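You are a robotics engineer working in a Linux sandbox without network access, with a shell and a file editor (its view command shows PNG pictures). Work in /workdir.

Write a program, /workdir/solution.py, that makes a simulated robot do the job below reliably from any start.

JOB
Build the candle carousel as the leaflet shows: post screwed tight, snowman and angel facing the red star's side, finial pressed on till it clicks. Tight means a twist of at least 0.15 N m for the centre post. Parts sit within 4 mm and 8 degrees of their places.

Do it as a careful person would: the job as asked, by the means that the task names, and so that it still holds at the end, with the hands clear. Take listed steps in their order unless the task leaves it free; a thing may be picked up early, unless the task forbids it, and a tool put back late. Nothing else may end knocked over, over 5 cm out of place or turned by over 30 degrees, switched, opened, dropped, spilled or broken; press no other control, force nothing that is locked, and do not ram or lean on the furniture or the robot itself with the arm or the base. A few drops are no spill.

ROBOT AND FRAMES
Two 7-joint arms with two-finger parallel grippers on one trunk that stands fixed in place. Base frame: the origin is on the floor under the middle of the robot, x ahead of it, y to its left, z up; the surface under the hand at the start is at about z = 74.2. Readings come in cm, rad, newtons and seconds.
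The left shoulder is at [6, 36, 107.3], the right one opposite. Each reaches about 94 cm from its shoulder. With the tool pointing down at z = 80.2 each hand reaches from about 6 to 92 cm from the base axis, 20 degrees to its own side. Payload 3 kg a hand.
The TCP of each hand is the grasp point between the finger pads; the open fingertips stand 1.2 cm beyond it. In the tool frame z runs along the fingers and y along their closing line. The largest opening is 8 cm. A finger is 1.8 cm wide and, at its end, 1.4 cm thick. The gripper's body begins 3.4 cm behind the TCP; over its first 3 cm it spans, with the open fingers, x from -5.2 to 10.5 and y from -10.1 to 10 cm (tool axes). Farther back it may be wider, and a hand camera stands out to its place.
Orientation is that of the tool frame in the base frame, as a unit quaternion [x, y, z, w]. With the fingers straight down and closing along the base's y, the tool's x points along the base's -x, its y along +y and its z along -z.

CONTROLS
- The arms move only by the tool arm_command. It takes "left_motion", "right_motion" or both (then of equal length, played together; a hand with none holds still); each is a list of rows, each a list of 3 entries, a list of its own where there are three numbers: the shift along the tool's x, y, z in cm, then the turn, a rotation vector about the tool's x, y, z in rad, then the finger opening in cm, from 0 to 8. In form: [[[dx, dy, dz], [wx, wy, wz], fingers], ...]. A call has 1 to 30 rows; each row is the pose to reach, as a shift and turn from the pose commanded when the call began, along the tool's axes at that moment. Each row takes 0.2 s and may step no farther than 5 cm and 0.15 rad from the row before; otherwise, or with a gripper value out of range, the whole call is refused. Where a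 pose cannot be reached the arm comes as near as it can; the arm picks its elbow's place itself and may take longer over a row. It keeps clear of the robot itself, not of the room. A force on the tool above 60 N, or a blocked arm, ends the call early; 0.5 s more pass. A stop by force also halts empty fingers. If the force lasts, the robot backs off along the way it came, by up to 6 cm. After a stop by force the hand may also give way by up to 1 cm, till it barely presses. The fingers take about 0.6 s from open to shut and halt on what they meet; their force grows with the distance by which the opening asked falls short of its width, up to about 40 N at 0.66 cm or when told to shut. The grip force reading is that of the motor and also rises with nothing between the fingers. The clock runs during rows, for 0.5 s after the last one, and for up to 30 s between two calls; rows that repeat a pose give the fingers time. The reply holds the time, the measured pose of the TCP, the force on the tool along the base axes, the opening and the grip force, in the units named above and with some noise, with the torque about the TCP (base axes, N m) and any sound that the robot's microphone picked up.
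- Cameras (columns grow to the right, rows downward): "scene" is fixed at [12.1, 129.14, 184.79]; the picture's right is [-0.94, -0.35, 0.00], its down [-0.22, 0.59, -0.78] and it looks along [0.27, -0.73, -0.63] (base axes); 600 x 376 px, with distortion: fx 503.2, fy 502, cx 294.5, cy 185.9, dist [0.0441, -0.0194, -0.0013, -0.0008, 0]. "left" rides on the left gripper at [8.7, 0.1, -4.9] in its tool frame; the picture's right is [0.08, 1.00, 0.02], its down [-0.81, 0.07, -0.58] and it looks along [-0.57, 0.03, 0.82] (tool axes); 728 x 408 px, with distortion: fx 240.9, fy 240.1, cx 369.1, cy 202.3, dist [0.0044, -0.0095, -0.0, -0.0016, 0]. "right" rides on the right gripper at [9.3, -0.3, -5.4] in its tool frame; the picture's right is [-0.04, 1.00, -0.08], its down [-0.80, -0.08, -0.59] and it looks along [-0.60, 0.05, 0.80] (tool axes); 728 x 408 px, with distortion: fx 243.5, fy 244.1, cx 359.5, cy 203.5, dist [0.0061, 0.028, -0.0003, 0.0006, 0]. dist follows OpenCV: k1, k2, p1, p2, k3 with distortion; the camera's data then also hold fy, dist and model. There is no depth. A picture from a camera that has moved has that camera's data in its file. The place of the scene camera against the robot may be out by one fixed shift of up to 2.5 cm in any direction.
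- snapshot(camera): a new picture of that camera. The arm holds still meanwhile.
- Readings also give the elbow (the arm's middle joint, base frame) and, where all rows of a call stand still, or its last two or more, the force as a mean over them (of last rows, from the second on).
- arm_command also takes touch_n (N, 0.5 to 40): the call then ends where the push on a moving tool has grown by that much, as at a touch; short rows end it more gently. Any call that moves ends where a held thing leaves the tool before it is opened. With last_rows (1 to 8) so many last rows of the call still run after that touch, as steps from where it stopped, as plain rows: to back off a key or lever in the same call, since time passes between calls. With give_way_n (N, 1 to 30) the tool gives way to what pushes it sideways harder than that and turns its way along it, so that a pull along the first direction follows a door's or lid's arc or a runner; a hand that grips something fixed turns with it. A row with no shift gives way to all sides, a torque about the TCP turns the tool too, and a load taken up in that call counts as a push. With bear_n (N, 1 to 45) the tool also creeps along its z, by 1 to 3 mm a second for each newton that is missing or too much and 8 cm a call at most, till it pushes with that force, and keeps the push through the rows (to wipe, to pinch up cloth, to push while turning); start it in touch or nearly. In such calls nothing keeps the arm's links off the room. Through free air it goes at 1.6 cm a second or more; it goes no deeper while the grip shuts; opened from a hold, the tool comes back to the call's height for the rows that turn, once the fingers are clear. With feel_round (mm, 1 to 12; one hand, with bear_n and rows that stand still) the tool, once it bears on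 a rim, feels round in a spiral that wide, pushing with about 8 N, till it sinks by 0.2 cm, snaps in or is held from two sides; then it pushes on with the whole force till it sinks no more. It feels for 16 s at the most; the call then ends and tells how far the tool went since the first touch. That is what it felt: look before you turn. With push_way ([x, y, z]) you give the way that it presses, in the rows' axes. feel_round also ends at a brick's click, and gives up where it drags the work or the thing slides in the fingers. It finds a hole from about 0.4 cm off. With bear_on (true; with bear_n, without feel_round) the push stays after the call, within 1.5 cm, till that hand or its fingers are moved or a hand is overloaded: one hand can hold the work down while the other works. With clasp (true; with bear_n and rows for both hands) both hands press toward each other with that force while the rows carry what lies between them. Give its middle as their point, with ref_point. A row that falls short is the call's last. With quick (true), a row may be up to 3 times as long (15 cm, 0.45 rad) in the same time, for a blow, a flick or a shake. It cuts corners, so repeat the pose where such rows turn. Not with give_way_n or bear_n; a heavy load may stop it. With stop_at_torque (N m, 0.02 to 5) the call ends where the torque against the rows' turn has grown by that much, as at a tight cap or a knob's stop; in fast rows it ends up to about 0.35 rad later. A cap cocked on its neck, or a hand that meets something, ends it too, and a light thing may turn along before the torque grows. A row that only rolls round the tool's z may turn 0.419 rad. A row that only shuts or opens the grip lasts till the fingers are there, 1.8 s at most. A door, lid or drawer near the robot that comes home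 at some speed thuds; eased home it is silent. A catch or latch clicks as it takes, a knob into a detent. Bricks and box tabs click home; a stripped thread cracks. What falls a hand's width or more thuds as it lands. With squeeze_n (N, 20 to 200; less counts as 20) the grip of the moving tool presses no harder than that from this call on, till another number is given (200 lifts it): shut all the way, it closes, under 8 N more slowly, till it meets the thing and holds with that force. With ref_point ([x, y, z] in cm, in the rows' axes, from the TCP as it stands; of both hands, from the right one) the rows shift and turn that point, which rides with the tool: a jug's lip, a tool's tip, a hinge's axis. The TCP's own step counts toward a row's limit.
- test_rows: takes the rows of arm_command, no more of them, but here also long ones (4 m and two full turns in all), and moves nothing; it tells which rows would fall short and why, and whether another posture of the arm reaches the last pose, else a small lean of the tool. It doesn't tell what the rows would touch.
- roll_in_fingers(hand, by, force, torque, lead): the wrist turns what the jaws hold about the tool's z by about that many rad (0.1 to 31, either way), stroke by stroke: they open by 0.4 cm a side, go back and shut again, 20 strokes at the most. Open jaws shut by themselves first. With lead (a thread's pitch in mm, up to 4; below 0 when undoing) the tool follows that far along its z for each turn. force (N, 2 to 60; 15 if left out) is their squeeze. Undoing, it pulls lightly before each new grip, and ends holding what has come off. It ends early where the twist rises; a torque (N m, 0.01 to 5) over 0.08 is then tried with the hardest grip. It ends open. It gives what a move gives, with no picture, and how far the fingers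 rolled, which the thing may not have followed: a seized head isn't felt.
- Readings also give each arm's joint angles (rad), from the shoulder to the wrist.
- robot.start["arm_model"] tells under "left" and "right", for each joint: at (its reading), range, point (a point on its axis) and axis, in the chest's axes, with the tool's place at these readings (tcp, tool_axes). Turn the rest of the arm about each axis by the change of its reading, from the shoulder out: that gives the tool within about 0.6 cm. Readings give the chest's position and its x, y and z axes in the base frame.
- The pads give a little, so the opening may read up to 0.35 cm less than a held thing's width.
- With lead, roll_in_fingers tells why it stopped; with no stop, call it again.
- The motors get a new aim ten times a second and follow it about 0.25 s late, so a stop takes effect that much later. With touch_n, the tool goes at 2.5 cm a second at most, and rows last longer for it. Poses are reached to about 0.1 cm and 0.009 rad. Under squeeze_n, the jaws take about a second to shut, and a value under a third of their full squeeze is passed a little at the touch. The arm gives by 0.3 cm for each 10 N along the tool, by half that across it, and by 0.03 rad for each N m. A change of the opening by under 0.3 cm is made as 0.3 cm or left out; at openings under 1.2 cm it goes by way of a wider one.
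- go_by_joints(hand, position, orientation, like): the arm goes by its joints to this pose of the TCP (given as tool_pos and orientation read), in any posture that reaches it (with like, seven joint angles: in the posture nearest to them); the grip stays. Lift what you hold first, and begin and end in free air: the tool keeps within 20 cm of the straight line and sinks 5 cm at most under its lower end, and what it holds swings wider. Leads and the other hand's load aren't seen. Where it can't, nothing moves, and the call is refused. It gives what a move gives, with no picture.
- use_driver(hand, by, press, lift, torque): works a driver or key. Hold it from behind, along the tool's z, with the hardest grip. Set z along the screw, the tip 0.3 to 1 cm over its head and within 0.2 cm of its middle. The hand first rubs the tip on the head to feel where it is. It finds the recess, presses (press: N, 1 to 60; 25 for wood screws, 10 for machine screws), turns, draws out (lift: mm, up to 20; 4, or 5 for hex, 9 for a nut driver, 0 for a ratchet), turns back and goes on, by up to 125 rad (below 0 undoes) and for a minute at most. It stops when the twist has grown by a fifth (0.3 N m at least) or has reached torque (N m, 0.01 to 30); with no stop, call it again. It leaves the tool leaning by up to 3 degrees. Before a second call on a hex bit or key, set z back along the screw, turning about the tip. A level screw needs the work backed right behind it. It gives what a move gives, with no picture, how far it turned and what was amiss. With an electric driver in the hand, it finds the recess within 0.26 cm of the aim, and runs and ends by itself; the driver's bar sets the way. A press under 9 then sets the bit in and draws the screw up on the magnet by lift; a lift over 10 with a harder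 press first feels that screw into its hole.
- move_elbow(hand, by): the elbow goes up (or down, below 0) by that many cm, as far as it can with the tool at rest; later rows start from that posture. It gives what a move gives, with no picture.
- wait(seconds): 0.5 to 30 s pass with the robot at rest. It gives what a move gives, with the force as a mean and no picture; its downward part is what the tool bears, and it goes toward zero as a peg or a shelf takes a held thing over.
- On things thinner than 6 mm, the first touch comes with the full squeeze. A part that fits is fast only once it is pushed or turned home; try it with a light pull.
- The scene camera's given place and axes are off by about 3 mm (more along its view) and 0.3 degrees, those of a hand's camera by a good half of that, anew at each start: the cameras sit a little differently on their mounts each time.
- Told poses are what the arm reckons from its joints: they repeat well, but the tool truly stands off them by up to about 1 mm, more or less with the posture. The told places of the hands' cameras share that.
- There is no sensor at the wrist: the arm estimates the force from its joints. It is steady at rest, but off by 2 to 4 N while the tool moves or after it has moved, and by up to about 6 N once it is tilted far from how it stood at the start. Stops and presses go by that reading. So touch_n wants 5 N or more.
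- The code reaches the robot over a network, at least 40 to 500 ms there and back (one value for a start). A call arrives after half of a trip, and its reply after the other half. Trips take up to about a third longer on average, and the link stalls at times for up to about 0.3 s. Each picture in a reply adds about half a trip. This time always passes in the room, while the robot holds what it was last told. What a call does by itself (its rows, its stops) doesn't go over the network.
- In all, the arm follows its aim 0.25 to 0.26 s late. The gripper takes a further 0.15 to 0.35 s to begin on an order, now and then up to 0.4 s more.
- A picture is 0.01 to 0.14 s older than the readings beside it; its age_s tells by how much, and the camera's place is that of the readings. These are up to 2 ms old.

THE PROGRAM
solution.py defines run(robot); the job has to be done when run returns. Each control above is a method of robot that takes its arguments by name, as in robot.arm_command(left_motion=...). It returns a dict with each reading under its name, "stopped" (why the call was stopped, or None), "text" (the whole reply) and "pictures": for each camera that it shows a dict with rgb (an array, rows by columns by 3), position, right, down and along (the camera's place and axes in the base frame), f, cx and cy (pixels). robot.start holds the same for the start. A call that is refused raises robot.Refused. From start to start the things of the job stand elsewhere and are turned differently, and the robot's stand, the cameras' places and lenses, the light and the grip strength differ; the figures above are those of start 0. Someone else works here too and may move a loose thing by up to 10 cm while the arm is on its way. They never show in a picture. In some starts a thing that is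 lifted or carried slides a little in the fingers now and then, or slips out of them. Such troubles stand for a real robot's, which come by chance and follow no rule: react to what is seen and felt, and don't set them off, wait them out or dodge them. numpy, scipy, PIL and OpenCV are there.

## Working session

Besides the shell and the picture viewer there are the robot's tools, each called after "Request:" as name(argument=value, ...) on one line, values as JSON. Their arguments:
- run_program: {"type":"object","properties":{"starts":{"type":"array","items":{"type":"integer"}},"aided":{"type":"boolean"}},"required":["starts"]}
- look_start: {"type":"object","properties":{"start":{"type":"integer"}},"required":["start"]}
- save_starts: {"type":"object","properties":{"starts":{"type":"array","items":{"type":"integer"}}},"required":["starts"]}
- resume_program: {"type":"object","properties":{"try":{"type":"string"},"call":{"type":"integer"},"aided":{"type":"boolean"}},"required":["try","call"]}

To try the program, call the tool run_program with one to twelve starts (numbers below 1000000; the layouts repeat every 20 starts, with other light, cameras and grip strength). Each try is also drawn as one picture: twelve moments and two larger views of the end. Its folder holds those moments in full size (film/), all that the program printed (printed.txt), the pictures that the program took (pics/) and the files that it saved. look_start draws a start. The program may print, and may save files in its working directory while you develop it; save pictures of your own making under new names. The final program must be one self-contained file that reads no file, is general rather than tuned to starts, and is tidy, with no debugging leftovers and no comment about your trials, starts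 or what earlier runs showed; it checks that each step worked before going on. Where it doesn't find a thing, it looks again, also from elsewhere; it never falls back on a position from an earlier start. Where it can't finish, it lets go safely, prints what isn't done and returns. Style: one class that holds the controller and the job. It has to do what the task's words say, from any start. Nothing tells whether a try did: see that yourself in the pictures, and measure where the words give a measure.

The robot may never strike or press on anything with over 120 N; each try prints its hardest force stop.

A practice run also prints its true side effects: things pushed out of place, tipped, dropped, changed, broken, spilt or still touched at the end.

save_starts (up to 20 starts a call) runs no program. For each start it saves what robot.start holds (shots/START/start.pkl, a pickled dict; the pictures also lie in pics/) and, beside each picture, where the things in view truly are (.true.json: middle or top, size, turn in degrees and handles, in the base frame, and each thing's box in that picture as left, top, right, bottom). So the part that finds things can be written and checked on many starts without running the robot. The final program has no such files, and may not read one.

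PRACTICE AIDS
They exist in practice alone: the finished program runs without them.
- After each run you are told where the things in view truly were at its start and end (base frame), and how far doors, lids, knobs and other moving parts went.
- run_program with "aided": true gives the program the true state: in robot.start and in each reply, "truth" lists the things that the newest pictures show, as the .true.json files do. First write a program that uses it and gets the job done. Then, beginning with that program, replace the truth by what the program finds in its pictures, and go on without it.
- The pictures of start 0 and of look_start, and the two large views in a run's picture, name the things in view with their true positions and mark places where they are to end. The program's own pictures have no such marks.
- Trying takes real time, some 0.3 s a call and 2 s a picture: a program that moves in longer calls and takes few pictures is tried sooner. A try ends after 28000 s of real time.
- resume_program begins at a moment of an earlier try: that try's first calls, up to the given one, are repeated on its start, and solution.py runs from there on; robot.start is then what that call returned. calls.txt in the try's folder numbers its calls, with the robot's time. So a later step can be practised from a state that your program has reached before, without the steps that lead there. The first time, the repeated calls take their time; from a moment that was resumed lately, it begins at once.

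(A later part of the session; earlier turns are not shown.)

```bash
cd /workdir && cat src/20_vision.py
```

```text
def project(view, points):
    c = (points - view.place).astype(np.float32) @ view.axes.T.astype(np.float32)
    depth = np.maximum(c[..., 2], 0.01)
    x, y = np.clip(c[..., 0] / depth, -3, 3), np.clip(c[..., 1] / depth, -3, 3)
    k1, k2, p1, p2, k3 = view.dist
    r2 = x * x + y * y
    gain = 1 + r2 * (k1 + r2 * (k2 + r2 * k3))
    u = view.fx * (x * gain + 2 * p1 * x * y + p2 * (r2 + 2 * x * x)) + view.cx
    v = view.fy * (y * gain + p1 * (r2 + 2 * y * y) + 2 * p2 * x * y) + view.cy
    return np.stack([np.where(r2 < view.field, u, -99), v], -1).astype(np.float32)


def pick_up(image, pixels):
    """The image's values at these pixels, zero outside it."""
    flat = pixels.reshape(-1, 2).astype(np.float32)
    grid = np.pad(flat, ((0, 1024 - len(flat) % 1024), (0, 0))).reshape(-1, 1024, 2)
    values = cv2.remap(image, grid, None, cv2.INTER_LINEAR)
    return values.reshape(-1, *image.shape[2:])[:len(flat)].reshape(pixels.shape[:-1] + image.shape[2:])


def exposed(model, points, eye):
    """Which points of a model its own body doesn't hide from the eye."""
    way = points[:, None] + unit(eye - points)[:, None] * np.geomspace(0.15, 7, 16)[:, None]
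    radius = np.interp(way[..., 2], model.z, model.r, left=0, right=0)
    return (np.hypot(way[..., 0], way[..., 1]) > radius - 0.05).all(1)


def behind(eye, points, balls):
    way, centres = points - eye, balls[:, :3] - eye
    along = unit(way) @ centres.T
    near = (centres ** 2).sum(1) - along ** 2 < balls[:, 3] ** 2
    return (near & (along > 0) & (along < np.linalg.norm(way, axis=1)[:, None])).any(1)


def unhidden(view, points, balls):
    """Which points lie in the picture, behind neither the fingers nor one of the balls."""
    seen = pick_up(view.open, project(view, points)) > 0.99
    return seen & ~behind(view.place, points, balls) if len(balls) else seen


def outline(thing, view, balls):
    """The points at which a thing shows an edge in this view, the direction across each edge, and its colour."""
    model = MODELS[thing.kind]
    eye = (view.place - thing.foot) @ thing.rot / thing.scale
    skin = np.r_[model.skin, model.marks] if thing.kind == "base" else model.skin
    edges = np.r_[model.edges, model.lines] if thing.faced else model.edges.copy()
    wings = edges[len(model.edges):]
    if thing.kind == "angel":
        outward = np.cross(wings[:, 3:6], (0, 1, 0)) * np.sign(wings[:, :1])
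        wings[:, 1] -= WING_HALF * np.sign(((eye - wings[:, :3]) * outward).sum(1) * (eye[1] - WING_Y))
    edges[:, 3:6] = np.cross(edges[:, 3:6], unit(eye - edges[:, :3]))
    rows = np.r_[skin[np.abs((unit(eye - skin[:, :3]) * skin[:, 3:6]).sum(1)) < 0.12], edges]
    rows = rows[exposed(model, rows[:, :3], eye) & (np.linalg.norm(rows[:, 3:6], axis=1) > 0.4)]
    rows = rows[unhidden(view, on(thing, rows[:, :3]), balls)]
    cells = np.round(unit(rows[:, :3] - eye) * np.linalg.norm(eye) / 0.2) @ (1, 1e3, 1e6)
    rows = rows[np.unique(cells, return_index=True)[1]]
    return on(thing, rows[:, :3]), unit(rows[:, 3:6]) @ thing.rot.T, rows[:, 6].astype(int)


def edge_offsets(view, points, across, colours, reach):
    """How far across each point the picture shows its edge, how sure that is (0 to 1), and a pixel's size there."""
    def contrast(step):
        return np.linalg.norm(pick_up(view.tones, spots + step) - pick_up(view.tones, spots - step), axis=2)

    centre = project(view, points)
    way = (project(view, points + 0.1 * across) - centre) * 10
    along = (project(view, points + 0.1 * np.cross(across, unit(points - view.place))) - centre) * 10
    pixel = 1 / np.linalg.norm(way, axis=1).clip(1, 200)
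    width, steps = np.maximum(reach, pixel), np.linspace(-2.5, 2.5, 27, dtype=np.float32)
    spots = centre[:, None] + way[:, None] * (width[:, None] * steps)[..., None]
    span = np.maximum(pixel, 0.15 * width).clip(0.05)[:, None, None]
    half = way[:, None] * span
    strength = (contrast(half) - contrast(along[:, None] * span)).clip(0) / (pick_up(view.tones, spots)[..., 0].mean(1)[:, None] + 20)
    (ahead, seen), (back, also) = (share_in(view, spots + 2.5 * side, colours[:, None]) for side in (half, -half))
    strength *= seen * also * np.exp(-steps ** 2 / 8) * (0.4 + 0.6 * np.minimum(1, 3 * np.abs(ahead - back)))
    peak = strength.max(1, keepdims=True) + 1e-6
    weight = (strength / peak) ** 6 + 1e-9
    offset = weight @ steps / weight.sum(1)
    sure = peak[:, 0] ** 2 / (peak[:, 0] ** 2 + 0.05 ** 2) * (weight @ np.exp(-steps ** 2 / 2)) / weight.sum(1)
    return offset * width, sure, pixel


def fit(thing, views, balls, freedom, reaches=(0.3, 0.3, 0.2, 0.15, 0.1, 0.07, 0.05)):
    """Draws a thing's outline onto the edges in the views.

    Each row of freedom is a likely error of the first guess: shift, turn about its middle, and growth.
    """
    thing = SimpleNamespace(**vars(thing))
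    used = np.zeros(len(freedom))
    for reach in reaches:
        middle = middle_of(thing)
        matrix, pull = np.eye(len(freedom)), -used
        for view in views:
            points, across, colours = outline(thing, view, balls)
            offset, sure, pixel = edge_offsets(view, points, across, colours, reach)
            arm = points - middle
            slope = np.c_[across, np.cross(arm, across), (arm * across).sum(1)] @ freedom.T
            weighted = slope.T * sure / (pixel ** 2 + 0.07 ** 2)
            matrix, pull = matrix + weighted @ slope, pull + weighted @ offset * 1.2
        amounts = np.linalg.solve(matrix, pull)
        used += amounts
        step = amounts @ freedom
        thing.foot = middle + step[:3] + turn(step[3:6]) @ (thing.foot - middle) * (1 + step[6])
        thing.rot, thing.scale = turn(step[3:6]) @ thing.rot, thing.scale * (1 + step[6])
    return thing


def remount(view, error):
    """Corrects a view for its camera's mounting error: a shift and a turn in the camera's own axes."""
    view.place = view.place + error[:3] @ view.axes
    view.axes = turn(error[3:]).T @ view.axes


def calibrate(base, views):
    """Fits the base and both cameras' mounting errors to the views; returns the base and the errors."""
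    spread = np.r_[1, 1, 1, 0.1, 0.05, np.tile([0.12, 0.12, 0.2, 0.0025, 0.0025, 0.0025], 2)]
    errors = np.zeros((2, 6))
    for reach in (0.3, 0.3, 0.2, 0.2, 0.15, 0.1, 0.1, 0.07, 0.07, 0.07):
        matrix, pull = np.diag(6 / spread ** 2), -6 * np.r_[np.zeros(5), errors.ravel()] / spread ** 2
        for view in views:
            view, k = SimpleNamespace(**vars(view)), list(SIDE).index(view.hand)
            remount(view, errors[k])
            points, across, colours = outline(base, view, [])
            offset, sure, pixel = edge_offsets(view, points, across, colours, reach)
            arm, slope = points - base.foot, np.zeros((len(points), 17))
            slope[:, :5] = np.c_[across, np.cross(arm, across)[:, 2], (arm * across).sum(1)]
            slope[:, 5 + 6 * k:11 + 6 * k] = -np.c_[across @ view.axes.T, np.cross(points - view.place, across) @ view.axes.T]
            weighted = slope.T * sure / (pixel ** 2 + 0.07 ** 2)
            matrix, pull = matrix + weighted @ slope, pull + weighted @ offset * 1.2
        step = np.linalg.solve(matrix, pull)
        base = thing_at("base", base.foot + step[:3], spun(step[3]) @ base.rot, base.scale * (1 + step[4]))
        errors += step[5:].reshape(2, 6)
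    return base, dict(zip(SIDE, errors))


def new_view(picture, hand, tool_place, tool_rot, opening):
    """A hand camera's picture, with its log colours and a mask of what the hand itself doesn't cover."""
    k1, k2, _, _, k3 = dist = [float(k) for k in picture["dist"]]
    r2 = np.linspace(0, 7, 71)
    folded = r2[1 + r2 * (3 * k1 + r2 * (5 * k2 + r2 * 7 * k3)) < 0.4]
    smooth = cv2.GaussianBlur(picture["rgb"].astype(np.float32), (0, 0), 0.7)
    opponents = np.float32([[0.33, 1, 0.5], [0.34, -1, 0.5], [0.33, 0, -1]])
    view = SimpleNamespace(hand=hand, place=np.array(picture["position"], float),
                           axes=np.array([picture["right"], picture["down"], picture["along"]], float),
                           fx=float(picture["f"]), fy=float(picture["fy"]), cx=float(picture["cx"]),
                           cy=float(picture["cy"]), dist=dist, field=min(folded, default=7.0),
                           tones=smooth @ opponents, shades=np.log(smooth + 7) @ opponents,
                           open=np.zeros(smooth.shape[:2], np.float32))
    view.rgb = picture["rgb"]  # DEV
    view.open[3:-3, 3:-3] = 1
    boxes = hand_boxes(opening, (view.place - tool_place) @ tool_rot)[:7] + [[(-0.15,) * 3, (0.15,) * 3]]
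    for box in box_points(boxes):
        border = np.linspace(box[:, None], box, 9).reshape(-1, 3)
        pixels = project(view, border @ tool_rot.T + tool_place)
        cv2.fillConvexPoly(view.open, cv2.convexHull(pixels[pixels[:, 0] != -99].astype(np.int32)), 0)
    return view


def shades_at(view, points):
    return pick_up(view.shades, project(view, points[unhidden(view, points, [])]))


def ramp(values, none, full):
    return ((values - none) / (full - none)).clip(0, 1)


def classify(view, palette, table_points):
    """Gives each pixel its likeness to each colour. Shade, lit by the table, is warmer; glints in brass count as brass."""
    table = shades_at(view, table_points)
    view.level = np.percentile(table[:, 0] if len(table) > 20 else view.shades[..., 0], 60)
    board, (_, deck, table) = palette[0], (palette - palette[0]).astype(np.float32)
    light, redness, yellowness = np.moveaxis(view.shades - np.float32(board + (view.level, 0, 0)), 2, 0)
    warm = yellowness / deck[2]
    tan = (redness * table[1] + yellowness * table[2]) / (table[1:] @ table[1:])
    tinge = redness - deck[1] * np.minimum(warm, 0.6 + 0.4 * warm)
    cast = (table[1] - deck[1] * table[2] / deck[2]) * tan.clip(0, 1.3)
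    red, green = ramp(tinge - cast.clip(0), 0.1, 0.32), ramp(cast.clip(None, 0) - tinge, 0.05, 0.2) * ramp(redness, 0.16, 0.04)
    plain, yellow = 1 - red - green, yellowness + 0.25 * (light - deck[0]).clip(-1.2, 0)
    around = cv2.morphologyEx(cv2.blur(yellow, (9, 9)), cv2.MORPH_OPEN, np.ones((45, 45)))
    brass = (1 - green - ramp(tinge - cast.clip(0), 0.17, 0.4)) * ramp(yellow - around.clip(0.9 * deck[2]), 0.08, 0.3)
    brass = cv2.morphologyEx(brass, cv2.MORPH_CLOSE, cv2.getStructuringElement(cv2.MORPH_ELLIPSE, (9, 9)))
    shares = [red, green, plain * ramp(warm + 0.6 * light.clip(-0.8, 0), 0, -0.7),
              plain * ramp(tan, 1, 0.6) * ramp(light + tan, 0.1, 0.5), plain * ramp(light, -0.3, -0.9) * ramp(warm, 1.5, 0.9),
              brass, plain * ramp(tan, 0.4, 0.8) * (1 - brass), plain * ramp(np.abs(tan), 0.45, 0.2) * ramp(light, 0.5, 0.25)]
    view.shares = (255 * np.stack(shares, 2)).astype(np.uint8)


def learnt_palette(views, base):
    """The palette as one camera shows it, from the base and the table and boards round it."""
    def shades(points):
        return np.vstack([shades_at(view, points) - (view.level, 0, 0) for view in views])

    white = np.median(shades(on(base, rays(12) + (*PEGS["snowman"], DECK))), 0)
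    deck = np.median(shades(on(base, np.r_[rays(20) * 2.6, rays(30) * 9.3] + DECK * UP)), 0)
    table = np.median(shades(base.foot + lattice(range(-30, -14, 2), range(-40, 40, 2), [0]).reshape(-1, 3)), 0)
    beside = shades(base.foot + lattice(range(-14, 8), range(-36, 36), [0.9]).reshape(-1, 3))
    board = white - (0.75, 0.05, 0.09)
    return np.array([np.median(np.r_[[board], beside[(np.abs(beside - board) < (0.4, 0.1, 0.13)).all(1)]], 0), deck, table])


def share_in(view, pixels, colours):
    """How much of the given colours the view shows at these pixels, and whether it shows them at all."""
    u = (pixels[..., 0] + 0.5).clip(0, view.open.shape[1] - 1).astype(int)
    v = (pixels[..., 1] + 0.5).clip(0, view.open.shape[0] - 1).astype(int)
    return view.shares[v, u, colours] * view.open[v, u] / 255, view.open[v, u]


def share_at(view, points, colours):
    return share_in(view, project(view, points), colours)


def mean_share(views, points, *colours):
    """How much of these colours the views show at each point, on average."""
    total, count = 0, 0.25 * np.sqrt(len(views))
    for view in views:
        share, seen = share_at(view, points[..., None, :], [COLOURS.index(colour) for colour in colours])
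        total, count = total + share.sum(-1), count + seen[..., 0]
    return total / count


def lattice(xs, ys, zs):
    return np.stack(np.meshgrid(xs, ys, zs, indexing="ij"), -1).astype(np.float32)


def paint_match(kind, feet, rots, scale, views, contour=0.0):
    """For each pose, how much of the part's paint the views show where it would be, less what shows beside it.

    With contour, any change of shade across its contour counts too, by that weight.
    """
    paint = MODELS[kind].paint
    colours = paint[:, 6].astype(int)
    points = (rots @ paint[:, :3].T).transpose(0, 2, 1) * np.reshape(scale, (-1, 1, 1)) + feet[:, None]
    normals = (rots @ paint[:, 3:6].T).transpose(0, 2, 1)
    total, count = 0, 1e-6
    for view in views:
        cosine = np.einsum("nj,njk->nk", unit(view.place - points.mean(1)), rots) @ paint[:, 3:6].T
        facing, grazing = (cosine - 0.1).clip(0, 0.4), (0.45 - np.abs(cosine)).clip(0)
        facing /= facing.sum(1, keepdims=True) + 3
        share, seen = share_at(view, points, colours)
        total, count = total + (share * facing).sum(1), count + ((seen + 0.05) * facing).sum(1)
        if kind != "base":
            outer = project(view, points + 0.4 * normals)
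            rim = -0.8 * share_in(view, outer, colours)[0]
            if contour:
                change = pick_up(view.shades, outer) - pick_up(view.shades, project(view, points - 0.25 * normals))
                rim += contour * seen * np.minimum(1, np.abs(change) @ np.float32([1, 2, 1.5]))
            total = total + (rim * grazing).sum(1) / (grazing.sum(1) + 0.1) * facing.sum(1)
    return total / count


def edge_match(thing, views, balls):
    """The share of a thing's outline that lies on an edge in the views."""
    sure = np.concatenate([edge_offsets(view, *outline(thing, view, balls), 0.1)[1] for view in views])
    return sure.sum() / (len(sure) + 20)


def climb(score, starts, spread, rounds=6, count=80):
    """The parameters with the best score, by random steps that shrink, and that score."""
    random, pool = np.random.default_rng(0), np.array(starts, float)
    for k in range(rounds + 1):
        scores = score(pool)
        best = pool[np.argsort(-scores)[:8]]
        steps = random.normal(size=(count, len(spread))) * spread * 0.7 ** k
        pool = np.r_[best, best[random.integers(len(best), size=count)] + steps]
    return best[0], scores.max()


def peaks(values, points, count, least, spacing):
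    values, points, found = values.ravel(), points.reshape(-1, 3), []
    values, points = values[values > least], points[values > least]
    while len(values) and len(found) < count:
        found.append(points[values.argmax()].astype(float))
        far = np.linalg.norm((points - found[-1]) * (1, 1, 0.4), axis=1) > spacing
        values, points = values[far], points[far]
    return found


def find_base(views, heights, last=None):
    """The base by its coloured discs and its star, or None; last is where it was seen before."""
    def score(poses):
        return paint_match("base", poses[:, :3], spun(poses[:, 3]), poses[:, 4].clip(0.88, 1.12), views)

    loose, scale = last is None, last.scale if last else 1
    points = lattice(np.arange(25, 95, 0.6), np.arange(-45, 50, 0.6), np.add(heights, DECK))
    blue = ndimage.uniform_filter(mean_share(views, points, "blue"), (3, 3, 1))
    yaws = np.radians(np.arange(0, 360, 8))
    feet = [seed - spun(yaws) @ (*PEGS["angel"], DECK)
            for seed in peaks(blue - ndimage.uniform_filter(blue, (13, 13, 1)), points, 12, 0.1, 1.2)]
    feet += [np.tile(last.foot, (len(yaws), 1))] if last else []
    if not feet:
        return None
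    starts = np.vstack([np.c_[rows, yaws, np.full(len(yaws), scale)] for rows in feet])
    pose, match = climb(score, starts, [0.5, 0.5, 0.4 * loose, 0.08, 0.03 * loose], 8, 200)
    if match < 0.3:
        return None
    base = thing_at("base", pose[:3], spun(pose[3]), pose[4])
    freedom = np.diag([1, 1, loose, 0, 0, 0.1, 0.05 * loose])
    return fit(base, views, [], freedom, (0.5, 0.5, 0.4, 0.3, 0.3, 0.2, 0.2, 0.1, 0.1))


def freedom_of(thing, shift, tilt, spin=0.0):
    """Likely errors of a part's pose, for fit."""
    turns = np.c_[np.zeros((3, 3)), thing.rot.T * [[tilt], [tilt], [spin]], np.zeros(3)]
    return np.r_[np.eye(7)[:3] * shift, turns]


def reversed_part(thing):
    key = UP * KEYS[thing.kind][1]
    return thing_at(thing.kind, on(thing, 2 * key), thing.rot @ DOWN, thing.scale)


def rated(thing, views, balls):
    """Marks a part with how well the views bear it out, from 0 to 1."""
    thing.paint = paint_match(thing.kind, thing.foot[None], thing.rot[None], thing.scale, views)[0]
    thing.match = edge_match(thing, views, balls) * np.clip(thing.paint / FULL_PAINT.get(thing.kind, 0.55), 0, 1) ** 0.7
    return thing


def best_fit(guesses, views, balls):
    """The best pose near one of the guesses, or None. Poses in which a part rests on a flat top are preferred."""
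    found = []
    for guess in guesses:
        free = fit(guess, views, balls, freedom_of(guess, 0.5, 0.15))
        found.append((rated(free, views, balls).match - 0.06, free))
        for tilt in [0] + LYING[guess.kind]:
            if min(abs(np.arccos(pose.rot[2, 2].clip(-1, 1)) - tilt) for pose in (guess, free)) < 0.45:
                flat = fit(inclined(free if tilt else guess, tilt), views, balls, np.diag([0.5, 0.5, 0.5, 0, 0, 0.1 * tilt, 0]))
                found.append((rated(flat, views, balls).match, flat))
    return max(found, key=lambda pair: pair[0], default=(0, None))[1]


def part_near(kind, seed, views, balls, scale, table):
    """The pose of a part, standing or lying with its key colour near the seed, that fits the views best."""
    model, key = MODELS[kind], KEYS[kind][1] * scale

    def poses(rows):
        rots = turn(rows[:, 3:] @ np.eye(3)[:2])
        return rows[:, :3] - rots[:, :, 2] * key, rots

    def score(rows):
        feet, rots = poses(rows)
        rise = rots[:, 2, 2:]
        low = feet[:, 2] + scale * (model.z * rise - model.r * np.sqrt(1.001 - rise ** 2)).min(1) - table
        return paint_match(kind, feet, rots, scale, views, 0.4) - 0.3 * np.abs(low - low.clip(-0.1, 3))

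    upright = [(*seed[:2], table + ground * scale + key, 0, 0) for ground in (0, 0.9, DECK)]
    lying = [(*(seed + way * slide), -way[1] * tilt, way[0] * tilt)
             for way in rays(20) for slide in (-1.2, 0, 1.2) for tilt in (1.15, 1.57, 2.0)]
    guesses = []
    for starts, tilt in ((upright, 0), (lying, 0.15))[:1 + len(LYING[kind])]:
        row, match = climb(score, starts, [0.35, 0.35, 0.35, tilt, tilt], 5, 50)
        if match > 0.25:
            feet, rots = poses(row[None])
            guess = thing_at(kind, feet[0], rots[0], scale)
            guesses += [guess, reversed_part(guess)] if tilt else [guess]
    return best_fit(guesses, views, balls)


def best_views(views, point, count=5):
    showing = [view for view in views if unhidden(view, point[None], [])[0]]
    return sorted(showing, key=lambda view: np.linalg.norm(view.place - point) / view.fx)[:count]


def find_parts(kind, count, views, known, scale, table, area=((25, 92), (-55, 68))):
    """Up to so many parts of a kind in the area, apart from the known things; the surest first."""
    levels = np.r_[1.2, 2.2, 3.2, KEYS[kind][1] + np.array([0, 0.9, 2.5])] * scale
    points = lattice(np.arange(*area[0], 0.5), np.arange(*area[1], 0.5), table + levels)
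    blur = np.interp(KEYS[kind][1], MODELS[kind].z, MODELS[kind].r) * 1.2
    share = ndimage.gaussian_filter(mean_share(views, points, KEYS[kind][0]), (blur, blur, 0))
    values = share - 0.8 * ndimage.uniform_filter(share, (15, 15, 1))
    if kind == "snowman":
        values *= ramp(ndimage.maximum_filter(mean_share(views, points, "black", "board"), (15, 15, 11)), 0, 0.6)
    taken, balls = all_balls([thing for thing in known if thing.kind != "fan"]), screens(known)
    values[values > 0.12] *= ball_gaps(points[values > 0.12], taken) > 0.6
    found = []
    for seed in peaks(values, points, count + 7, max(0.12, 0.4 * values.max()), 2.2):
        found.append(part_near(kind, seed, best_views(views, seed), balls, scale, table))
    DEBUG[:] = found  # DEV
    chosen = []
    for thing in sorted(filter(None, found), key=lambda thing: -thing.match):
        if thing.match > LEAST_MATCH and not overlaps(thing, known + chosen):
            chosen.append(thing)
    return chosen[:count]


def with_facing(thing, views, balls):
    """A figure turned about its axis so that its wings, or its nose and buttons, are where the views show them."""
    model, spins = MODELS[thing.kind], spun(np.radians(np.arange(0, 360, 3)))
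    evidence = np.zeros(len(spins))
    for view in views:
        eye = (view.place - thing.foot) @ thing.rot / thing.scale

        def all_round(places):
            local = (np.array(places) @ spins.transpose(0, 2, 1)).reshape(-1, 3)
            seen = exposed(model, local, eye) & unhidden(view, on(thing, local), balls)
            return on(thing, local), seen.reshape(len(spins), -1)

        if thing.kind == "snowman":
            points, seen = all_round(FACE)
            dark = (pick_up(view.shades, project(view, points)) @ (-1, 1, 0.3)).reshape(seen.shape)
            spot = dark - np.maximum(np.roll(dark, 5, 0), np.roll(dark, -5, 0))
            evidence += (np.tanh(spot.clip(0) / 0.3) * seen).sum(1) / len(FACE)
        else:
            points, seen = all_round(model.lines[:, :3])
            along = (model.lines[:, 3:6] @ spins.transpose(0, 2, 1)).reshape(-1, 3) @ thing.rot.T
            colours = np.full(len(points), COLOURS.index("brass"))
            sure = edge_offsets(view, points, unit(np.cross(along, view.place - points)), colours, 0.12)[1]
            evidence += ((sure.reshape(seen.shape) - 0.25) * seen).mean(1)
            points, seen = all_round(model.marks[:, :3])
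            shares = share_at(view, points[:, None], [COLOURS.index(name) for name in ("brass", "blue", "board")])[0]
            evidence += ((shares @ (0.5, -0.5, -0.5)).reshape(seen.shape) * seen).mean(1)
    evidence = ndimage.gaussian_filter1d(np.repeat(evidence, 3), 3, mode="wrap")
    best = evidence.argmax()
    faced = thing_at(thing.kind, thing.foot, thing.rot @ spun(np.radians(best - 1)), thing.scale, True)
    faced.certainty = evidence[best] - np.roll(evidence, -best)[25:-25].max()
    if thing.kind == "angel":
        faced = fit(faced, views, balls, freedom_of(faced, 0.2, 0.01 if stands(thing) else 0.1, 0.15), (0.15, 0.1, 0.07, 0.05, 0.05))
    return faced


def leaflet_points(poses, across, upward, depth=0.0):
    """Points of a leaning leaflet for poses (x, y, z, yaw, width, lean); across and upward run from 0 to 1."""
    _, _, _, yaw, width, lean = poses.T[..., None]
    run = upward * 0.76 * width
    local = np.stack([run * np.cos(lean) + depth, (across - 0.5) * width, run * np.sin(lean) - depth], -1)
    return local @ spun(yaw[:, 0]).transpose(0, 2, 1) + poses[:, None, :3]


def find_leaflet(views, base):
    """Balls that cover the leaflet, which leans behind the base."""
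    run, rim = np.linspace(0.04, 0.96, 14), np.ones(14)

    def border(poses, inset):
        across = np.r_[run, rim * inset, rim * (1 - inset)]
        return mean_share(views, leaflet_points(poses, across, np.r_[rim * inset, run, run]), "white").mean(1)

    starts = [(*(base.foot + (x, y, 0)), yaw, 42, 0.95)
              for x in range(10, 28, 2) for y in range(-16, 17, 3) for yaw in (-0.25, 0, 0.25)]
    pose, _ = climb(lambda poses: sum(border(poses, inset) - border(poses, -inset) for inset in (0.02, 0.06)),
                    starts, [1.2, 1.5, 0, 0.08, 2, 0.03], 8, 100)
    across, upward = np.meshgrid(np.linspace(0.03, 0.97, 17), np.linspace(0.03, 1, 14))
    points = leaflet_points(pose[None], across.ravel(), upward.ravel(), 0.9)[0]
    return np.c_[points, np.full(len(points), 2.0)]


def find_brink(views, base):
    """The table's front edge, as its x at y = 0 and its slope; unlike the floor's lines, it lies alike in all views."""
    def score(lines):
        points = np.stack(np.broadcast_arrays(lines[:, :1] + lines[:, 1:] * ys, ys, base.foot[2]), -1)
        total, count = 0, 0.5 * len(ys)
        for view in views:
            inner, outer = (project(view, points + (shift, 0, 0)) for shift in (0.7, -0.7))
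            seen = pick_up(view.open, inner) * pick_up(view.open, outer)
            change = np.abs(pick_up(view.shades, inner) - pick_up(view.shades, outer)) @ np.float32([1, 4, 3])
            total, count = total + (seen * change.clip(0, 0.8)).sum(1), count + seen.sum(1)
        return total / count

    ys = np.arange(-45, 56, 2.5)
    starts = [(base.foot[0] - slope * base.foot[1] - depth, slope)
              for depth in np.arange(22, 50, 0.5) for slope in np.arange(-0.3, 0.3, 0.015)]
    return climb(score, starts, [0.3, 0.008], 3)[0]


def find_boards(views, cells):
    """A mask of the cells that the grey boards cover."""
    grey = ndimage.binary_opening(mean_share(views, cells, "board") > 0.35, iterations=1)
    labels, count = ndimage.label(ndimage.binary_dilation(grey, iterations=2))
    boards = np.zeros(grey.shape, np.uint8)
    for label in range(1, count + 1):
        spots = np.argwhere(grey & (labels == label))[:, ::-1]
        box = cv2.minAreaRect(spots.astype(np.float32))
        if len(spots) > 200 and 18 < min(box[1]) and max(box[1]) < 70:
            cv2.fillConvexPoly(boards, np.round(cv2.boxPoints(box)).astype(np.int32), 1)
    return boards > 0


def refitted(part, views, balls):
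    """The best pose for a part near where it is thought to be."""
    plain = thing_at(part.kind, part.foot, part.rot, part.scale)
    fresh = part_near(part.kind, on(part, KEYS[part.kind][1] * UP), views, balls, part.scale, part.foot[2] - 2)
    guesses = [moved(plain, slide * part.rot[:, 2], np.eye(3)) for slide in (0, -0.8, 0.8)]
    return best_fit(guesses + [fresh] * bool(fresh), views, balls)


def slid(part, view, tool_place, tool_rot):
    """Where a view shows a held part, which can slide between the pads and swivel a little."""
    def settled(guess, play):
        freedom = np.zeros((3, 7))
        freedom[0, :3] = play * unit(UP - tool_rot[:, 1] * tool_rot[2, 1])
        freedom[1, :3] = 0.3 * np.cross(freedom[0, :3], tool_rot[:, 1])
        freedom[2, :6] = 0.03 * play * np.r_[np.cross(tool_rot[:, 1], middle_of(guess) - tool_place), tool_rot[:, 1]]
        return rated(fit(guess, [view], [], freedom, (0.2, 0.15, 0.1, 0.07, 0.05, 0.05)), [view], [])

    here = settled(part, 0.03)
    best = max((settled(moved(part, -drop * UP, np.eye(3)), 0.15) for drop in np.arange(0, 2.2, 0.35)), key=lambda seen: seen.match)
    DEBUG[:] = here, best  # DEV
    return best if best.match > max(here.match + 0.06, 0.3) and apart(best, part) > 0.25 else part


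DEBUG = []  # DEV
```

```bash
cd /workdir && sed -n 1,420p src/30_builder.py
```

```text
# The leaflet's steps after the base, in order: each part and the place of its foot on the base.
STEPS = ([("post", (0, 0, BOSS_TOP))] + [(kind, (*peg, DECK)) for kind, peg in PEGS.items()]
         + [("candle", (*cup, DECK + 0.05)) for cup in CUPS]
         + [("fan", (0, 0, BOSS_TOP + 14.95)), ("finial", (0, 0, BOSS_TOP + 17.8))])
# How far each part sinks onto or into its seat.
SINKS = {"post": 1.15, "tree": 1.2, "angel": 1.2, "snowman": 1.2, "candle": 1.45, "fan": 4.05, "finial": 1.2}
FIGURES, ON_POST, PUSH_FITS = ("angel", "snowman"), ("post", "fan", "finial"), ("candle", "finial")
CELLS = lattice(np.arange(15, 100, 0.5), np.arange(-70, 80, 0.5), [0])[:, :, 0]


class CarouselBuilder:
    """Finds the parts with the hand cameras, plans grasps that clear everything, and follows the leaflet."""

    def __init__(self, robot):
        self.robot, self.state = robot, robot.start
        self.arms = {hand: new_arm(robot.start, hand) for hand in SIDE}
        self.palettes = {hand: PALETTE for hand in SIDE}
        self.mounting = {hand: np.zeros(6) for hand in SIDE}
        self.asked = {hand: 8.0 for hand in SIDE}
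        self.lens, self.gaze, self.holds = {}, {}, {}
        for hand in SIDE:
            picture, (place, rot) = robot.start["pictures"][hand], self.pose(hand)
            self.lens[hand], self.gaze[hand] = (picture["position"] - place) @ rot, np.array(picture["along"]) @ rot
        self.table, self.bare, self.leaflet = 74.2, np.ones(CELLS.shape[:2], bool), np.zeros((0, 4))
        self.relief = np.full(CELLS.shape[:2], self.table + 23.5)
        self.base = self.home = self.held = self.active = self.doubted = None
        self.loose, self.lost, self.done, self.clicked, self.rise = [], [], [], False, 0.0

    # Moving

    def pose(self, hand):
        return np.array(self.state[hand + "_tool_pos"]), Rotation.from_quat(self.state[hand + "_orientation"]).as_matrix()

    def angles(self, hand):
        return np.array(self.state[hand + "_joint angles"])

    def opening(self, hand):
        return self.state[hand + "_gripper_width"]

    def command(self, control, **arguments):
        """Calls a control; raises where it is refused or the held part has left the fingers."""
        try:
            self.state = getattr(self.robot, control)(**arguments)
        except self.robot.Refused as refusal:
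            raise RuntimeError(f"{control} was refused: {refusal}") from None
        log_call(self, control, arguments)  # DEV
        self.clicked |= any(sound in str(self.state.get("heard")) for sound in ("snap", "click"))
        if self.held and self.opening(self.active) < 0.2:
            lost, self.held = self.carried(), None
            self.release_to_room(lost, fallen=True)
            raise RuntimeError(f"the {lost.kind} slipped out of the fingers")

    def fingers(self, hand, opening, **options):
        self.asked[hand] = float(min(opening, 8))
        self.command("arm_command", **{hand + "_motion": [[[0, 0, 0], [0, 0, 0], self.asked[hand]]]}, **options)

    def glide(self, hand, place, rot=None, step=1.0, touch=12):
        """Moves the tool in a straight line, stopping at a touch; tells whether it got there."""
        here, now = self.pose(hand)
        shift, twist = (place - here) @ now, Rotation.from_matrix(now.T @ (now if rot is None else rot)).as_rotvec()
        count = int(min(28, 1 + max(np.linalg.norm(shift), 8 * np.linalg.norm(twist)) / step))
        rows = [[(shift * f).tolist(), (twist * f).tolist(), self.asked[hand]] for f in np.arange(1, count + 1) / count]
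        self.command("arm_command", **{hand + "_motion": rows + rows[-1:]}, **({"touch_n": touch} if touch else {}))
        return not self.state["stopped"] and np.linalg.norm(self.pose(hand)[0] - place) < 0.7

    def press(self, hand, force, **options):
        """Presses straight down."""
        self.command("arm_command", **{hand + "_motion": [[[0, 0, 0], [0, 0, 0], self.asked[hand]]] * 8}, bear_n=force,
                     push_way=(-self.pose(hand)[1][2]).tolist(), **options)

    def route(self, hand, place, rot):
        """The lowest free way to a pose: the tool's stops and their joint angles, joined to the ends by plumb lines."""
        arm, (here, now), balls = self.arms[hand], self.pose(hand), self.obstacles(hand)
        first, last = self.angles(hand), postures(arm, place[None], rot[None])[0][0]
        count = 2 + int(max(np.linalg.norm((place - here)[:2]) / 25, np.abs(last - first)[:6].max() / 1.1))
        between = np.linspace(first, last, count)
        rots, ways = np.r_[[now], forward(arm, between)[1][1:-1], [rot]], []
        for level in min(here[2], place[2]) + np.array([0, 1.5, 3, 5, 8, 11, 15, 19, 23, 28, 34, 40]):
            stops = np.linspace(here, place, count).clip((-999, -999, level))
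            angles, room = postures(arm, stops, rots, between)
            if level <= here[2]:
                angles[0], room[0] = first, 1
            if room[1:].min() < 0.01 or room[0] < -0.1:
                continue
            path = np.vstack([np.linspace(a, b, 6 + int(np.abs(b - a).max() / 0.03)) for a, b in zip(angles, angles[1:])])
            places, turns = forward(arm, path)[:2]
            gaps = [*hand_gaps(places, turns, self.opening(hand), self.lens[hand], balls, self.ground),
                    link_gaps(arm, path, balls, self.ground)]
            if self.held:
                bulk = bulk_of(self.held)
                centres = bulk[:, :3] @ turns.transpose(0, 2, 1) + places[:, None]
                gaps.append([(np.minimum(ball_gaps(c, balls), c[:, 2] - self.ground(c)) - bulk[:, 3]).min() for c in centres])
            ways.append((np.min(gaps), stops, rots, angles))
            if ways[-1][0] > 1.6:
                break
        gap, *way = max(ways, key=lambda option: option[0], default=[0])
        if gap < 0.8:
            log(self, "no way", [round(w[0], 1) for w in ways], here, place, first, last)  # DEV
            raise RuntimeError("there is no free way for the arm")
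        return way

    def follow_route(self, hand, place, rot):
        stops, rots, angles = self.route(hand, place, rot)
        free = stops[0, 2] < self.pose(hand)[0][2] + 0.1 or self.glide(hand, stops[0])
        for stop, attitude, like in zip(stops[1:], rots[1:], angles[1:]):
            if free:
                self.command("go_by_joints", hand=hand, position=stop.tolist(), like=like.tolist(),
                             orientation=Rotation.from_matrix(attitude).as_quat().tolist())
                free = not self.state["stopped"]
        return free and (stops[-1, 2] < place[2] + 0.1 or self.glide(hand, place, rot, touch=8))

    def travel(self, hand, place, rot):
        """Goes to a pose; where there is no direct way, by way of a pose high on the hand's own side."""
        if self.active not in (hand, None):
            self.park(self.active)
        self.active, held = hand, self.held
        try:
            arrived = self.follow_route(hand, place, rot)
        except RuntimeError as trouble:
            log(self, "DETOUR", trouble)  # DEV
            if self.held is not held:
                raise trouble
            high = np.array([52, 30 * SIDE[hand], self.table + 34])
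            arrived = self.follow_route(hand, high, spun(-0.8 * SIDE[hand]) @ DOWN) and self.follow_route(hand, place, rot)
        if not arrived:
            raise RuntimeError("the arm was stopped on its way")

    def park(self, hand):
        self.travel(hand, np.array([40, 50 * SIDE[hand], self.table + 35]), spun(-0.8 * SIDE[hand]) @ DOWN)
        self.active = None

    # What is where

    def seat(self, step):
        kind, foot = step[0], on(self.base, step[1])
        return thing_at(kind, foot + self.rise * (kind in ON_POST) * UP, self.base.rot, self.base.scale, kind in FIGURES)

    def things(self, without=None):
        fixed = [self.base] + [self.seat(step) for step in self.done] if self.base else []
        return [thing for thing in fixed + self.loose if thing is not without]

    def carried(self):
        return moved(self.held, *self.pose(self.active))

    def forget(self, thing):
        self.loose = [other for other in self.loose if other is not thing]

    def release_to_room(self, thing, fallen=False):
        """Enters a thing that has left the hand among the others."""
        if thing.kind == "base":
            self.base = thing_at("base", (*thing.foot[:2], self.table), spun(heading(thing.rot[:, 0])), thing.scale)
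            return
        if fallen and np.linalg.norm((thing.foot - self.base.foot)[:2]) > 1:
            thing.foot[2] = self.ground(thing.foot)
        self.loose.append(thing)

    def ground(self, points):
        """The height of the table, a board or the base's deck under each point."""
        cell = np.round((points[..., :2] - CELLS[0, 0, :2]) * 2).astype(int).clip(0, np.array(self.relief.shape) - 1)
        height = self.relief[cell[..., 0], cell[..., 1]]
        if not self.base:
            return height
        over = np.linalg.norm(points[..., :2] - self.base.foot[:2], axis=-1) < 10.1 * self.base.scale
        return np.maximum(height, over * (self.table + DECK * self.base.scale))

    def obstacles(self, hand, without=None):
        """Balls for all that a hand has to keep clear of; the other arm counts unless it has yet to be parked."""
        other = OTHER[hand]
        place, rot = self.pose(other)
        arm = np.r_[[(*(place - 8 * rot[:, 2]), 12)], link_balls(self.arms[other], self.angles(other)[None])[0]]
        return np.r_[all_balls(self.things(without) + self.lost), self.leaflet, arm[:0] if other == self.active else arm]

    def free_spot(self, wish, radius, without):
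        """A spot of bare table near the wished one, with room for the hand round it."""
        cells = CELLS[ndimage.distance_transform_edt(self.bare) > 2 * radius][::3]
        if not len(cells):
            raise RuntimeError("there is no free spot on the table")
        balls = np.vstack([self.leaflet[:17]] + [bulk_of(thing) for thing in self.things(without)]) * (1, 1, 0, 1)
        cost = np.linalg.norm(cells[:, :2] - wish, axis=1) + 0.3 * (radius + 9 - ball_gaps(cells, balls)).clip(0) ** 2
        return cells[cost.argmin()] + self.table * UP

    # Looking

    def colour(self, view):
        classify(view, self.palettes[view.hand], CELLS[40:130:4, 40:260:4][self.bare[40:130:4, 40:260:4]] + self.table * UP)

    def look(self, hand):
        reply = self.robot.snapshot(camera=hand)
        view = new_view(reply["pictures"][hand], hand, *self.pose(hand), self.opening(hand))
        log_view(self, view, reply)  # DEV
        remount(view, self.mounting[hand])
        self.colour(view)
        return view

    def look_down(self, hand, stations):
        """Pictures from high over the table, at those stations (x, y, yaw) that the arm gets to."""
        views, shoulder = [], self.arms[hand].points[0, :2]
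        for x, y, yaw in stations:
            out = (x, y) - shoulder
            place = np.r_[shoulder + unit(out) * np.clip(np.linalg.norm(out), 38, 74), self.table + 28]
            try:
                self.travel(hand, place, spun(yaw) @ DOWN)
            except RuntimeError:
                continue
            views.append(self.look(hand))
        return views

    def look_round(self, attempt):
        """Pictures of both sides of the table from all round; each attempt uses other stations."""
        stations = [(70, -3, 22, 4), (0, -3, 22, 10), (-90, -3, 22, 6), (-170, 0, 20, 5), (-140, -14, 12, 0)]
        (x, y), views = self.home[:2] + [(0, 0), (-12, 0), (4, 0), (-20, 0)][attempt % 4], []
        for hand in sorted(SIDE, key=lambda name: name != self.active):
            yaws = np.radians([np.clip(yaw + 35 * (attempt % 3), -170, 80) * SIDE[hand] for yaw, *_ in stations])
            views += self.look_down(hand, [(x + dx - back * np.cos(yaw), y + dy * SIDE[hand] - back * np.sin(yaw), yaw)
                                           for yaw, (_, dx, dy, back) in zip(yaws, stations)])
        return views

    def seek_base(self):
        """Looks from ever more places till the base is found; returns the pictures."""
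        heights, views = self.table + np.array([0] if self.base else [-0.9, 0, 0.9]), []
        for x, y, yaw in ((55, 17, 0), (48, 10, -0.8), (66, 20, -1.6), (40, 25, 0.6)):
            for hand in sorted(SIDE, key=lambda name: name != self.active):
                views += self.look_down(hand, [(x, y * SIDE[hand], yaw * SIDE[hand])])
            base = len(views) > 1 and find_base(views[-4:], heights, self.base)
            if base:
                self.base, self.table = base, base.foot[2]
                return views
        raise RuntimeError("the base was not found")

    def showing_base(self, views, balls):
        """Those views in which neither the fingers nor the fan hide most of the base."""
        marks, cover = on(self.base, MODELS["base"].paint[:, :3]), np.array([ball for ball in balls if ball[2] > self.table + 17])
        return [view for view in views if np.linalg.norm(view.place - self.base.foot) < 55 and unhidden(view, marks, cover).mean() > 0.4]

    def track_base(self, views, balls):
        """Follows the base in those views that show it well; tells whether it is about where it was."""
        views = self.showing_base(views, balls)
        if not views:
            return True
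        base = fit(self.base, views, balls, np.diag([0.5, 0.5, 0, 0, 0, 0.05, 0]))
        if rated(base, views, balls).match < LEAST_BASE_MATCH + 0.1 or base.paint < 0.45:
            other = find_base(views, [self.table], self.base)
            if other and rated(other, views, balls).paint > 0.4 and other.match * other.paint > 1.3 * base.match * base.paint:
                base = other
        log_fit(self, "track", base, views)  # DEV
        if base.match < LEAST_BASE_MATCH:
            return False
        near = apart(base, self.base) < 1 and base.rot[:, 0] @ self.base.rot[:, 0] > 0.98
        self.base = base
        return near

    def survey(self):
        """Tunes the cameras on the base, and maps the leaflet, the boards and the parts."""
        for hand in SIDE:
            place = self.pose(hand)[0]
            self.glide(hand, place.clip((-999, -999, self.table + 32)))
            self.park(hand)
        for _ in range(3):
            self.seek_base()
            self.home = self.base.foot
            views = self.look_round(0)
            if self.track_base(views, []) and all(rated(self.base, [view], []).paint > 0.2 for view in self.showing_base(views, [])):
                break
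        for hand in SIDE:
            self.palettes[hand] = learnt_palette([view for view in views if view.hand == hand], self.base)
        for view in views:
            self.colour(view)
        self.base, self.mounting = calibrate(self.base, views)
        for view in views:
            remount(view, self.mounting[view.hand])
        self.table, self.leaflet = self.base.foot[2], find_leaflet(views, self.base)
        log_fit(self, "survey", rated(self.base, views, []), views)  # DEV
        self.take_stock(views)
        self.map_table(views)
        for attempt in (1, 2):
            if any(self.missing(kind) for kind in KEYS):
                self.take_stock(self.look_round(attempt))

    def map_table(self, views):
        """Notes where the table is bare, and the heights of the boards, their collars and any clutter."""
        scale, cells = self.base.scale, CELLS + self.table * UP
        boards = find_boards(views, cells + 0.9 * scale * UP)
        bare = ndimage.gaussian_filter(mean_share(views, cells, "wood", "white", "brass") - mean_share(views, cells, "black"), 2) > 0.45
        front, slope = find_brink(views, self.base)
        top = (CELLS[..., 0] > front + slope * CELLS[..., 1] + 2.5) & ~boards
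        self.bare = (bare | (np.linalg.norm(cells - self.base.foot, axis=2) < 12 * scale)) & top
        clutter = ndimage.binary_opening(top & ~self.bare & (np.abs(CELLS[..., 1] - self.home[1]) > 45), np.ones((12, 12)))
        odd = mean_share(views, cells + 1.8 * scale * UP, "wood", "brass", "red") > 0.45
        collars = ndimage.binary_closing(odd & ndimage.binary_erosion(boards), iterations=2)
        uncollared = all_balls([thing for thing in self.loose if thing.kind not in ("candle", "post")]) * (1, 1, 0, 1)
        collars[collars] = ball_gaps(CELLS[collars], uncollared) > 0.9
        collars = ndimage.binary_opening(collars, np.ones((3, 3)))
        self.relief = self.table + scale * np.max([0.9 * ndimage.binary_dilation(boards), 2.4 * collars, 7 * clutter], 0)

    def missing(self, kind):
        return sum(step[0] == kind and step not in self.done for step in STEPS) - sum(part.kind == kind for part in self.loose)

    def take_stock(self, views, **area):
        """Adds the missing parts that these views show."""
        for kind in KEYS:
            if self.missing(kind) > 0:
                found = find_parts(kind, self.missing(kind), views, self.things(), self.base.scale, self.table, **area)
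                for part in found:  # DEV
                    log_fit(self, "stock", part, views)  # DEV
                self.loose += found

    def viewpoints(self, hand, thing, views):
        """Free poses from which the camera sees a thing: first those near it and on another side than the views."""
        target, arm, lens = middle_of(thing), self.arms[hand], self.lens[hand]
        nearest = {"base": 19, "post": 21, "fan": 15, "finial": 11.5}.get(thing.kind, 13)
        tilts, distances, spins = np.array(list(itertools.product((-0.3, 0, 0.3), nearest * 1.2 ** np.arange(6), range(24)))).T
        rots = SPINS[spins.astype(int)] @ turn(np.outer(tilts, (0, -1, 0))) @ DOWN
        ways = -rots @ self.gaze[hand]
        eyes = target + ways * distances[:, None]
        places, balls = eyes - rots @ lens, self.obstacles(hand)
        angles, room = postures(arm, places, rots)
        gaps = [np.minimum(*hand_gaps(places + up * UP, rots, 8, lens, balls, self.ground)) for up in (0, 5, 10, 15)]
        free = (room > 0.15) & (np.min(gaps, 0) > 2.2) & (link_gaps(arm, angles, balls, self.ground) > 2.5)
        others, points = screens(self.things(thing)), balls_of(thing)[:, :3]
        score = -3 * np.array([behind(eye, points, others + (0, 0, 0, 0.5)).mean() for eye in eyes])
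        score -= 1.2 * np.log(distances) + 0.12 * np.abs(angles - self.angles(hand)).max(1)
        if views:
            score += 1.5 * np.arccos((ways @ unit(np.array([view.place for view in views]) - target).T).clip(0.3, 1)).min(1)
        if thing.kind in FIGURES:
            score += 0.5 * tilts * stands(thing) - 0.6 * thing.faced * ways @ thing.rot[:, 1] * (1 if thing.kind == "snowman" else -1)
        return [(places[k], rots[k]) for k in np.argsort(-score) if free[k]]

    def approach(self, hands, thing, views):
        """Brings the first of these hands that gets there to a viewpoint; returns that hand."""
        for hand in hands:
            for place, rot in self.viewpoints(hand, thing, views)[:15:5]:
                try:
                    self.travel(hand, place, rot)
                    return hand
                except RuntimeError as trouble:
                    print(f"Trying another viewpoint: {trouble}.")
        raise RuntimeError(f"no camera gets to the {thing.kind}")

    def close_views(self, thing):
        """Yields a growing list of close pictures of a thing, from two on."""
        side = "left" if thing.foot[1] > 0 else "right"
        hand, views = (self.active or side) if abs(thing.foot[1]) < 14 else side, []
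        while len(views) < 6:
            hand = self.approach((hand, OTHER[hand]), thing, views)
            if self.asked[hand] < 8:
                self.fingers(hand, 8)
            views.append(self.look(hand))
            if len(views) > 1:
                yield views

    def inspect_base(self):
        for _ in range(3):
            if self.track_base(next(self.close_views(self.base)), screens(self.things())):
                return
            self.seek_base()

    def inspect(self, part):
        """Measures a loose part in close pictures, following it if it has moved; one that they don't show counts as lost."""
        for views in self.close_views(part):
            balls = screens(self.things(part))
            if np.linalg.norm((part.foot - self.base.foot)[:2]) < 12:
                self.track_base(views, screens(self.things()))
            found = refitted(part, views[-3:], balls)
            found.match *= not overlaps(found, self.things(part))
            if found.match < LEAST_MATCH + 0.1:
                area = part.foot[:2, None] + (-15, 15)
                found = max([found] + find_parts(part.kind, 1, views[-3:], self.things(part), part.scale, self.table, area),
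                            key=lambda thing: thing.match)
            sure, steady = found.match >= LEAST_MATCH, apart(found, part) < 0.5 and found.rot[:, 2] @ part.rot[:, 2] > 0.98
            if sure and (part.kind == "angel" or part.kind == "snowman" and stands(found)):
                found = rated(with_facing(found, views, balls), views, balls)
                steady &= found.certainty > 0.1 and part.faced and found.rot[:, 0] @ part.rot[:, 0] > 0.995
            log_fit(self, f"inspect{len(views)}", found, views)  # DEV
            if sure:
                vars(part).update(vars(found if found.faced else levelled(found)))
            if len(views) >= 3 and (steady or len(views) == 6) and sure:
                self.check_neighbours(part, views)
                return True
            if len(views) >= 4 and not sure:
                break
        self.forget(part)
        self.lost.append(part)
        return False

    def check_neighbours(self, part, views):
        """Brings the loose parts round a part up to date."""
        for other in [other for other in self.loose if other is not part and apart(other, part) < 16]:
            balls = screens(self.things(other))
            seeing = [view for view in views if unhidden(view, balls_of(other)[:, :3], balls).mean() > 0.7]
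            if len(seeing) > 1 and rated(other, seeing, balls).match < LEAST_MATCH:
                area = other.foot[:2, None] + (-12, 12)
                for found in find_parts(other.kind, 1, views, self.things(other), other.scale, self.table, area):
                    log_fit(self, "neighbour", found, views)  # DEV
                    vars(other).update(vars(found))
        self.take_stock(views, area=part.foot[:2, None] + (-14, 14))

    def locate(self, seat):
        """A freshly measured loose part for a seat: the one that is there already, or else the easiest to reach."""
        for attempt in range(1, 6):
            parts = [part for part in self.loose if part.kind == seat.kind]
            for part in sorted(parts, key=lambda part: apart(part, seat) - 8 * min(3, self.room_round(part))
                               - 99 * (apart(part, seat) < 2)):
                if self.inspect(part):
                    self.lost = []
                    return part
            views = self.look_round(attempt)
            self.track_base(views, screens(self.things()))
            self.take_stock(views)
        raise RuntimeError(f"the {seat.kind} was not found")

    def room_round(self, part):
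        balls = bulk_of(part)
        return (ball_gaps(balls[:, :3], all_balls(self.things(part))) - balls[:, 3]).min()

    # Planning grasps

    def holds_for(self, hand, thing):
        if (hand, thing.kind) not in self.holds:
```

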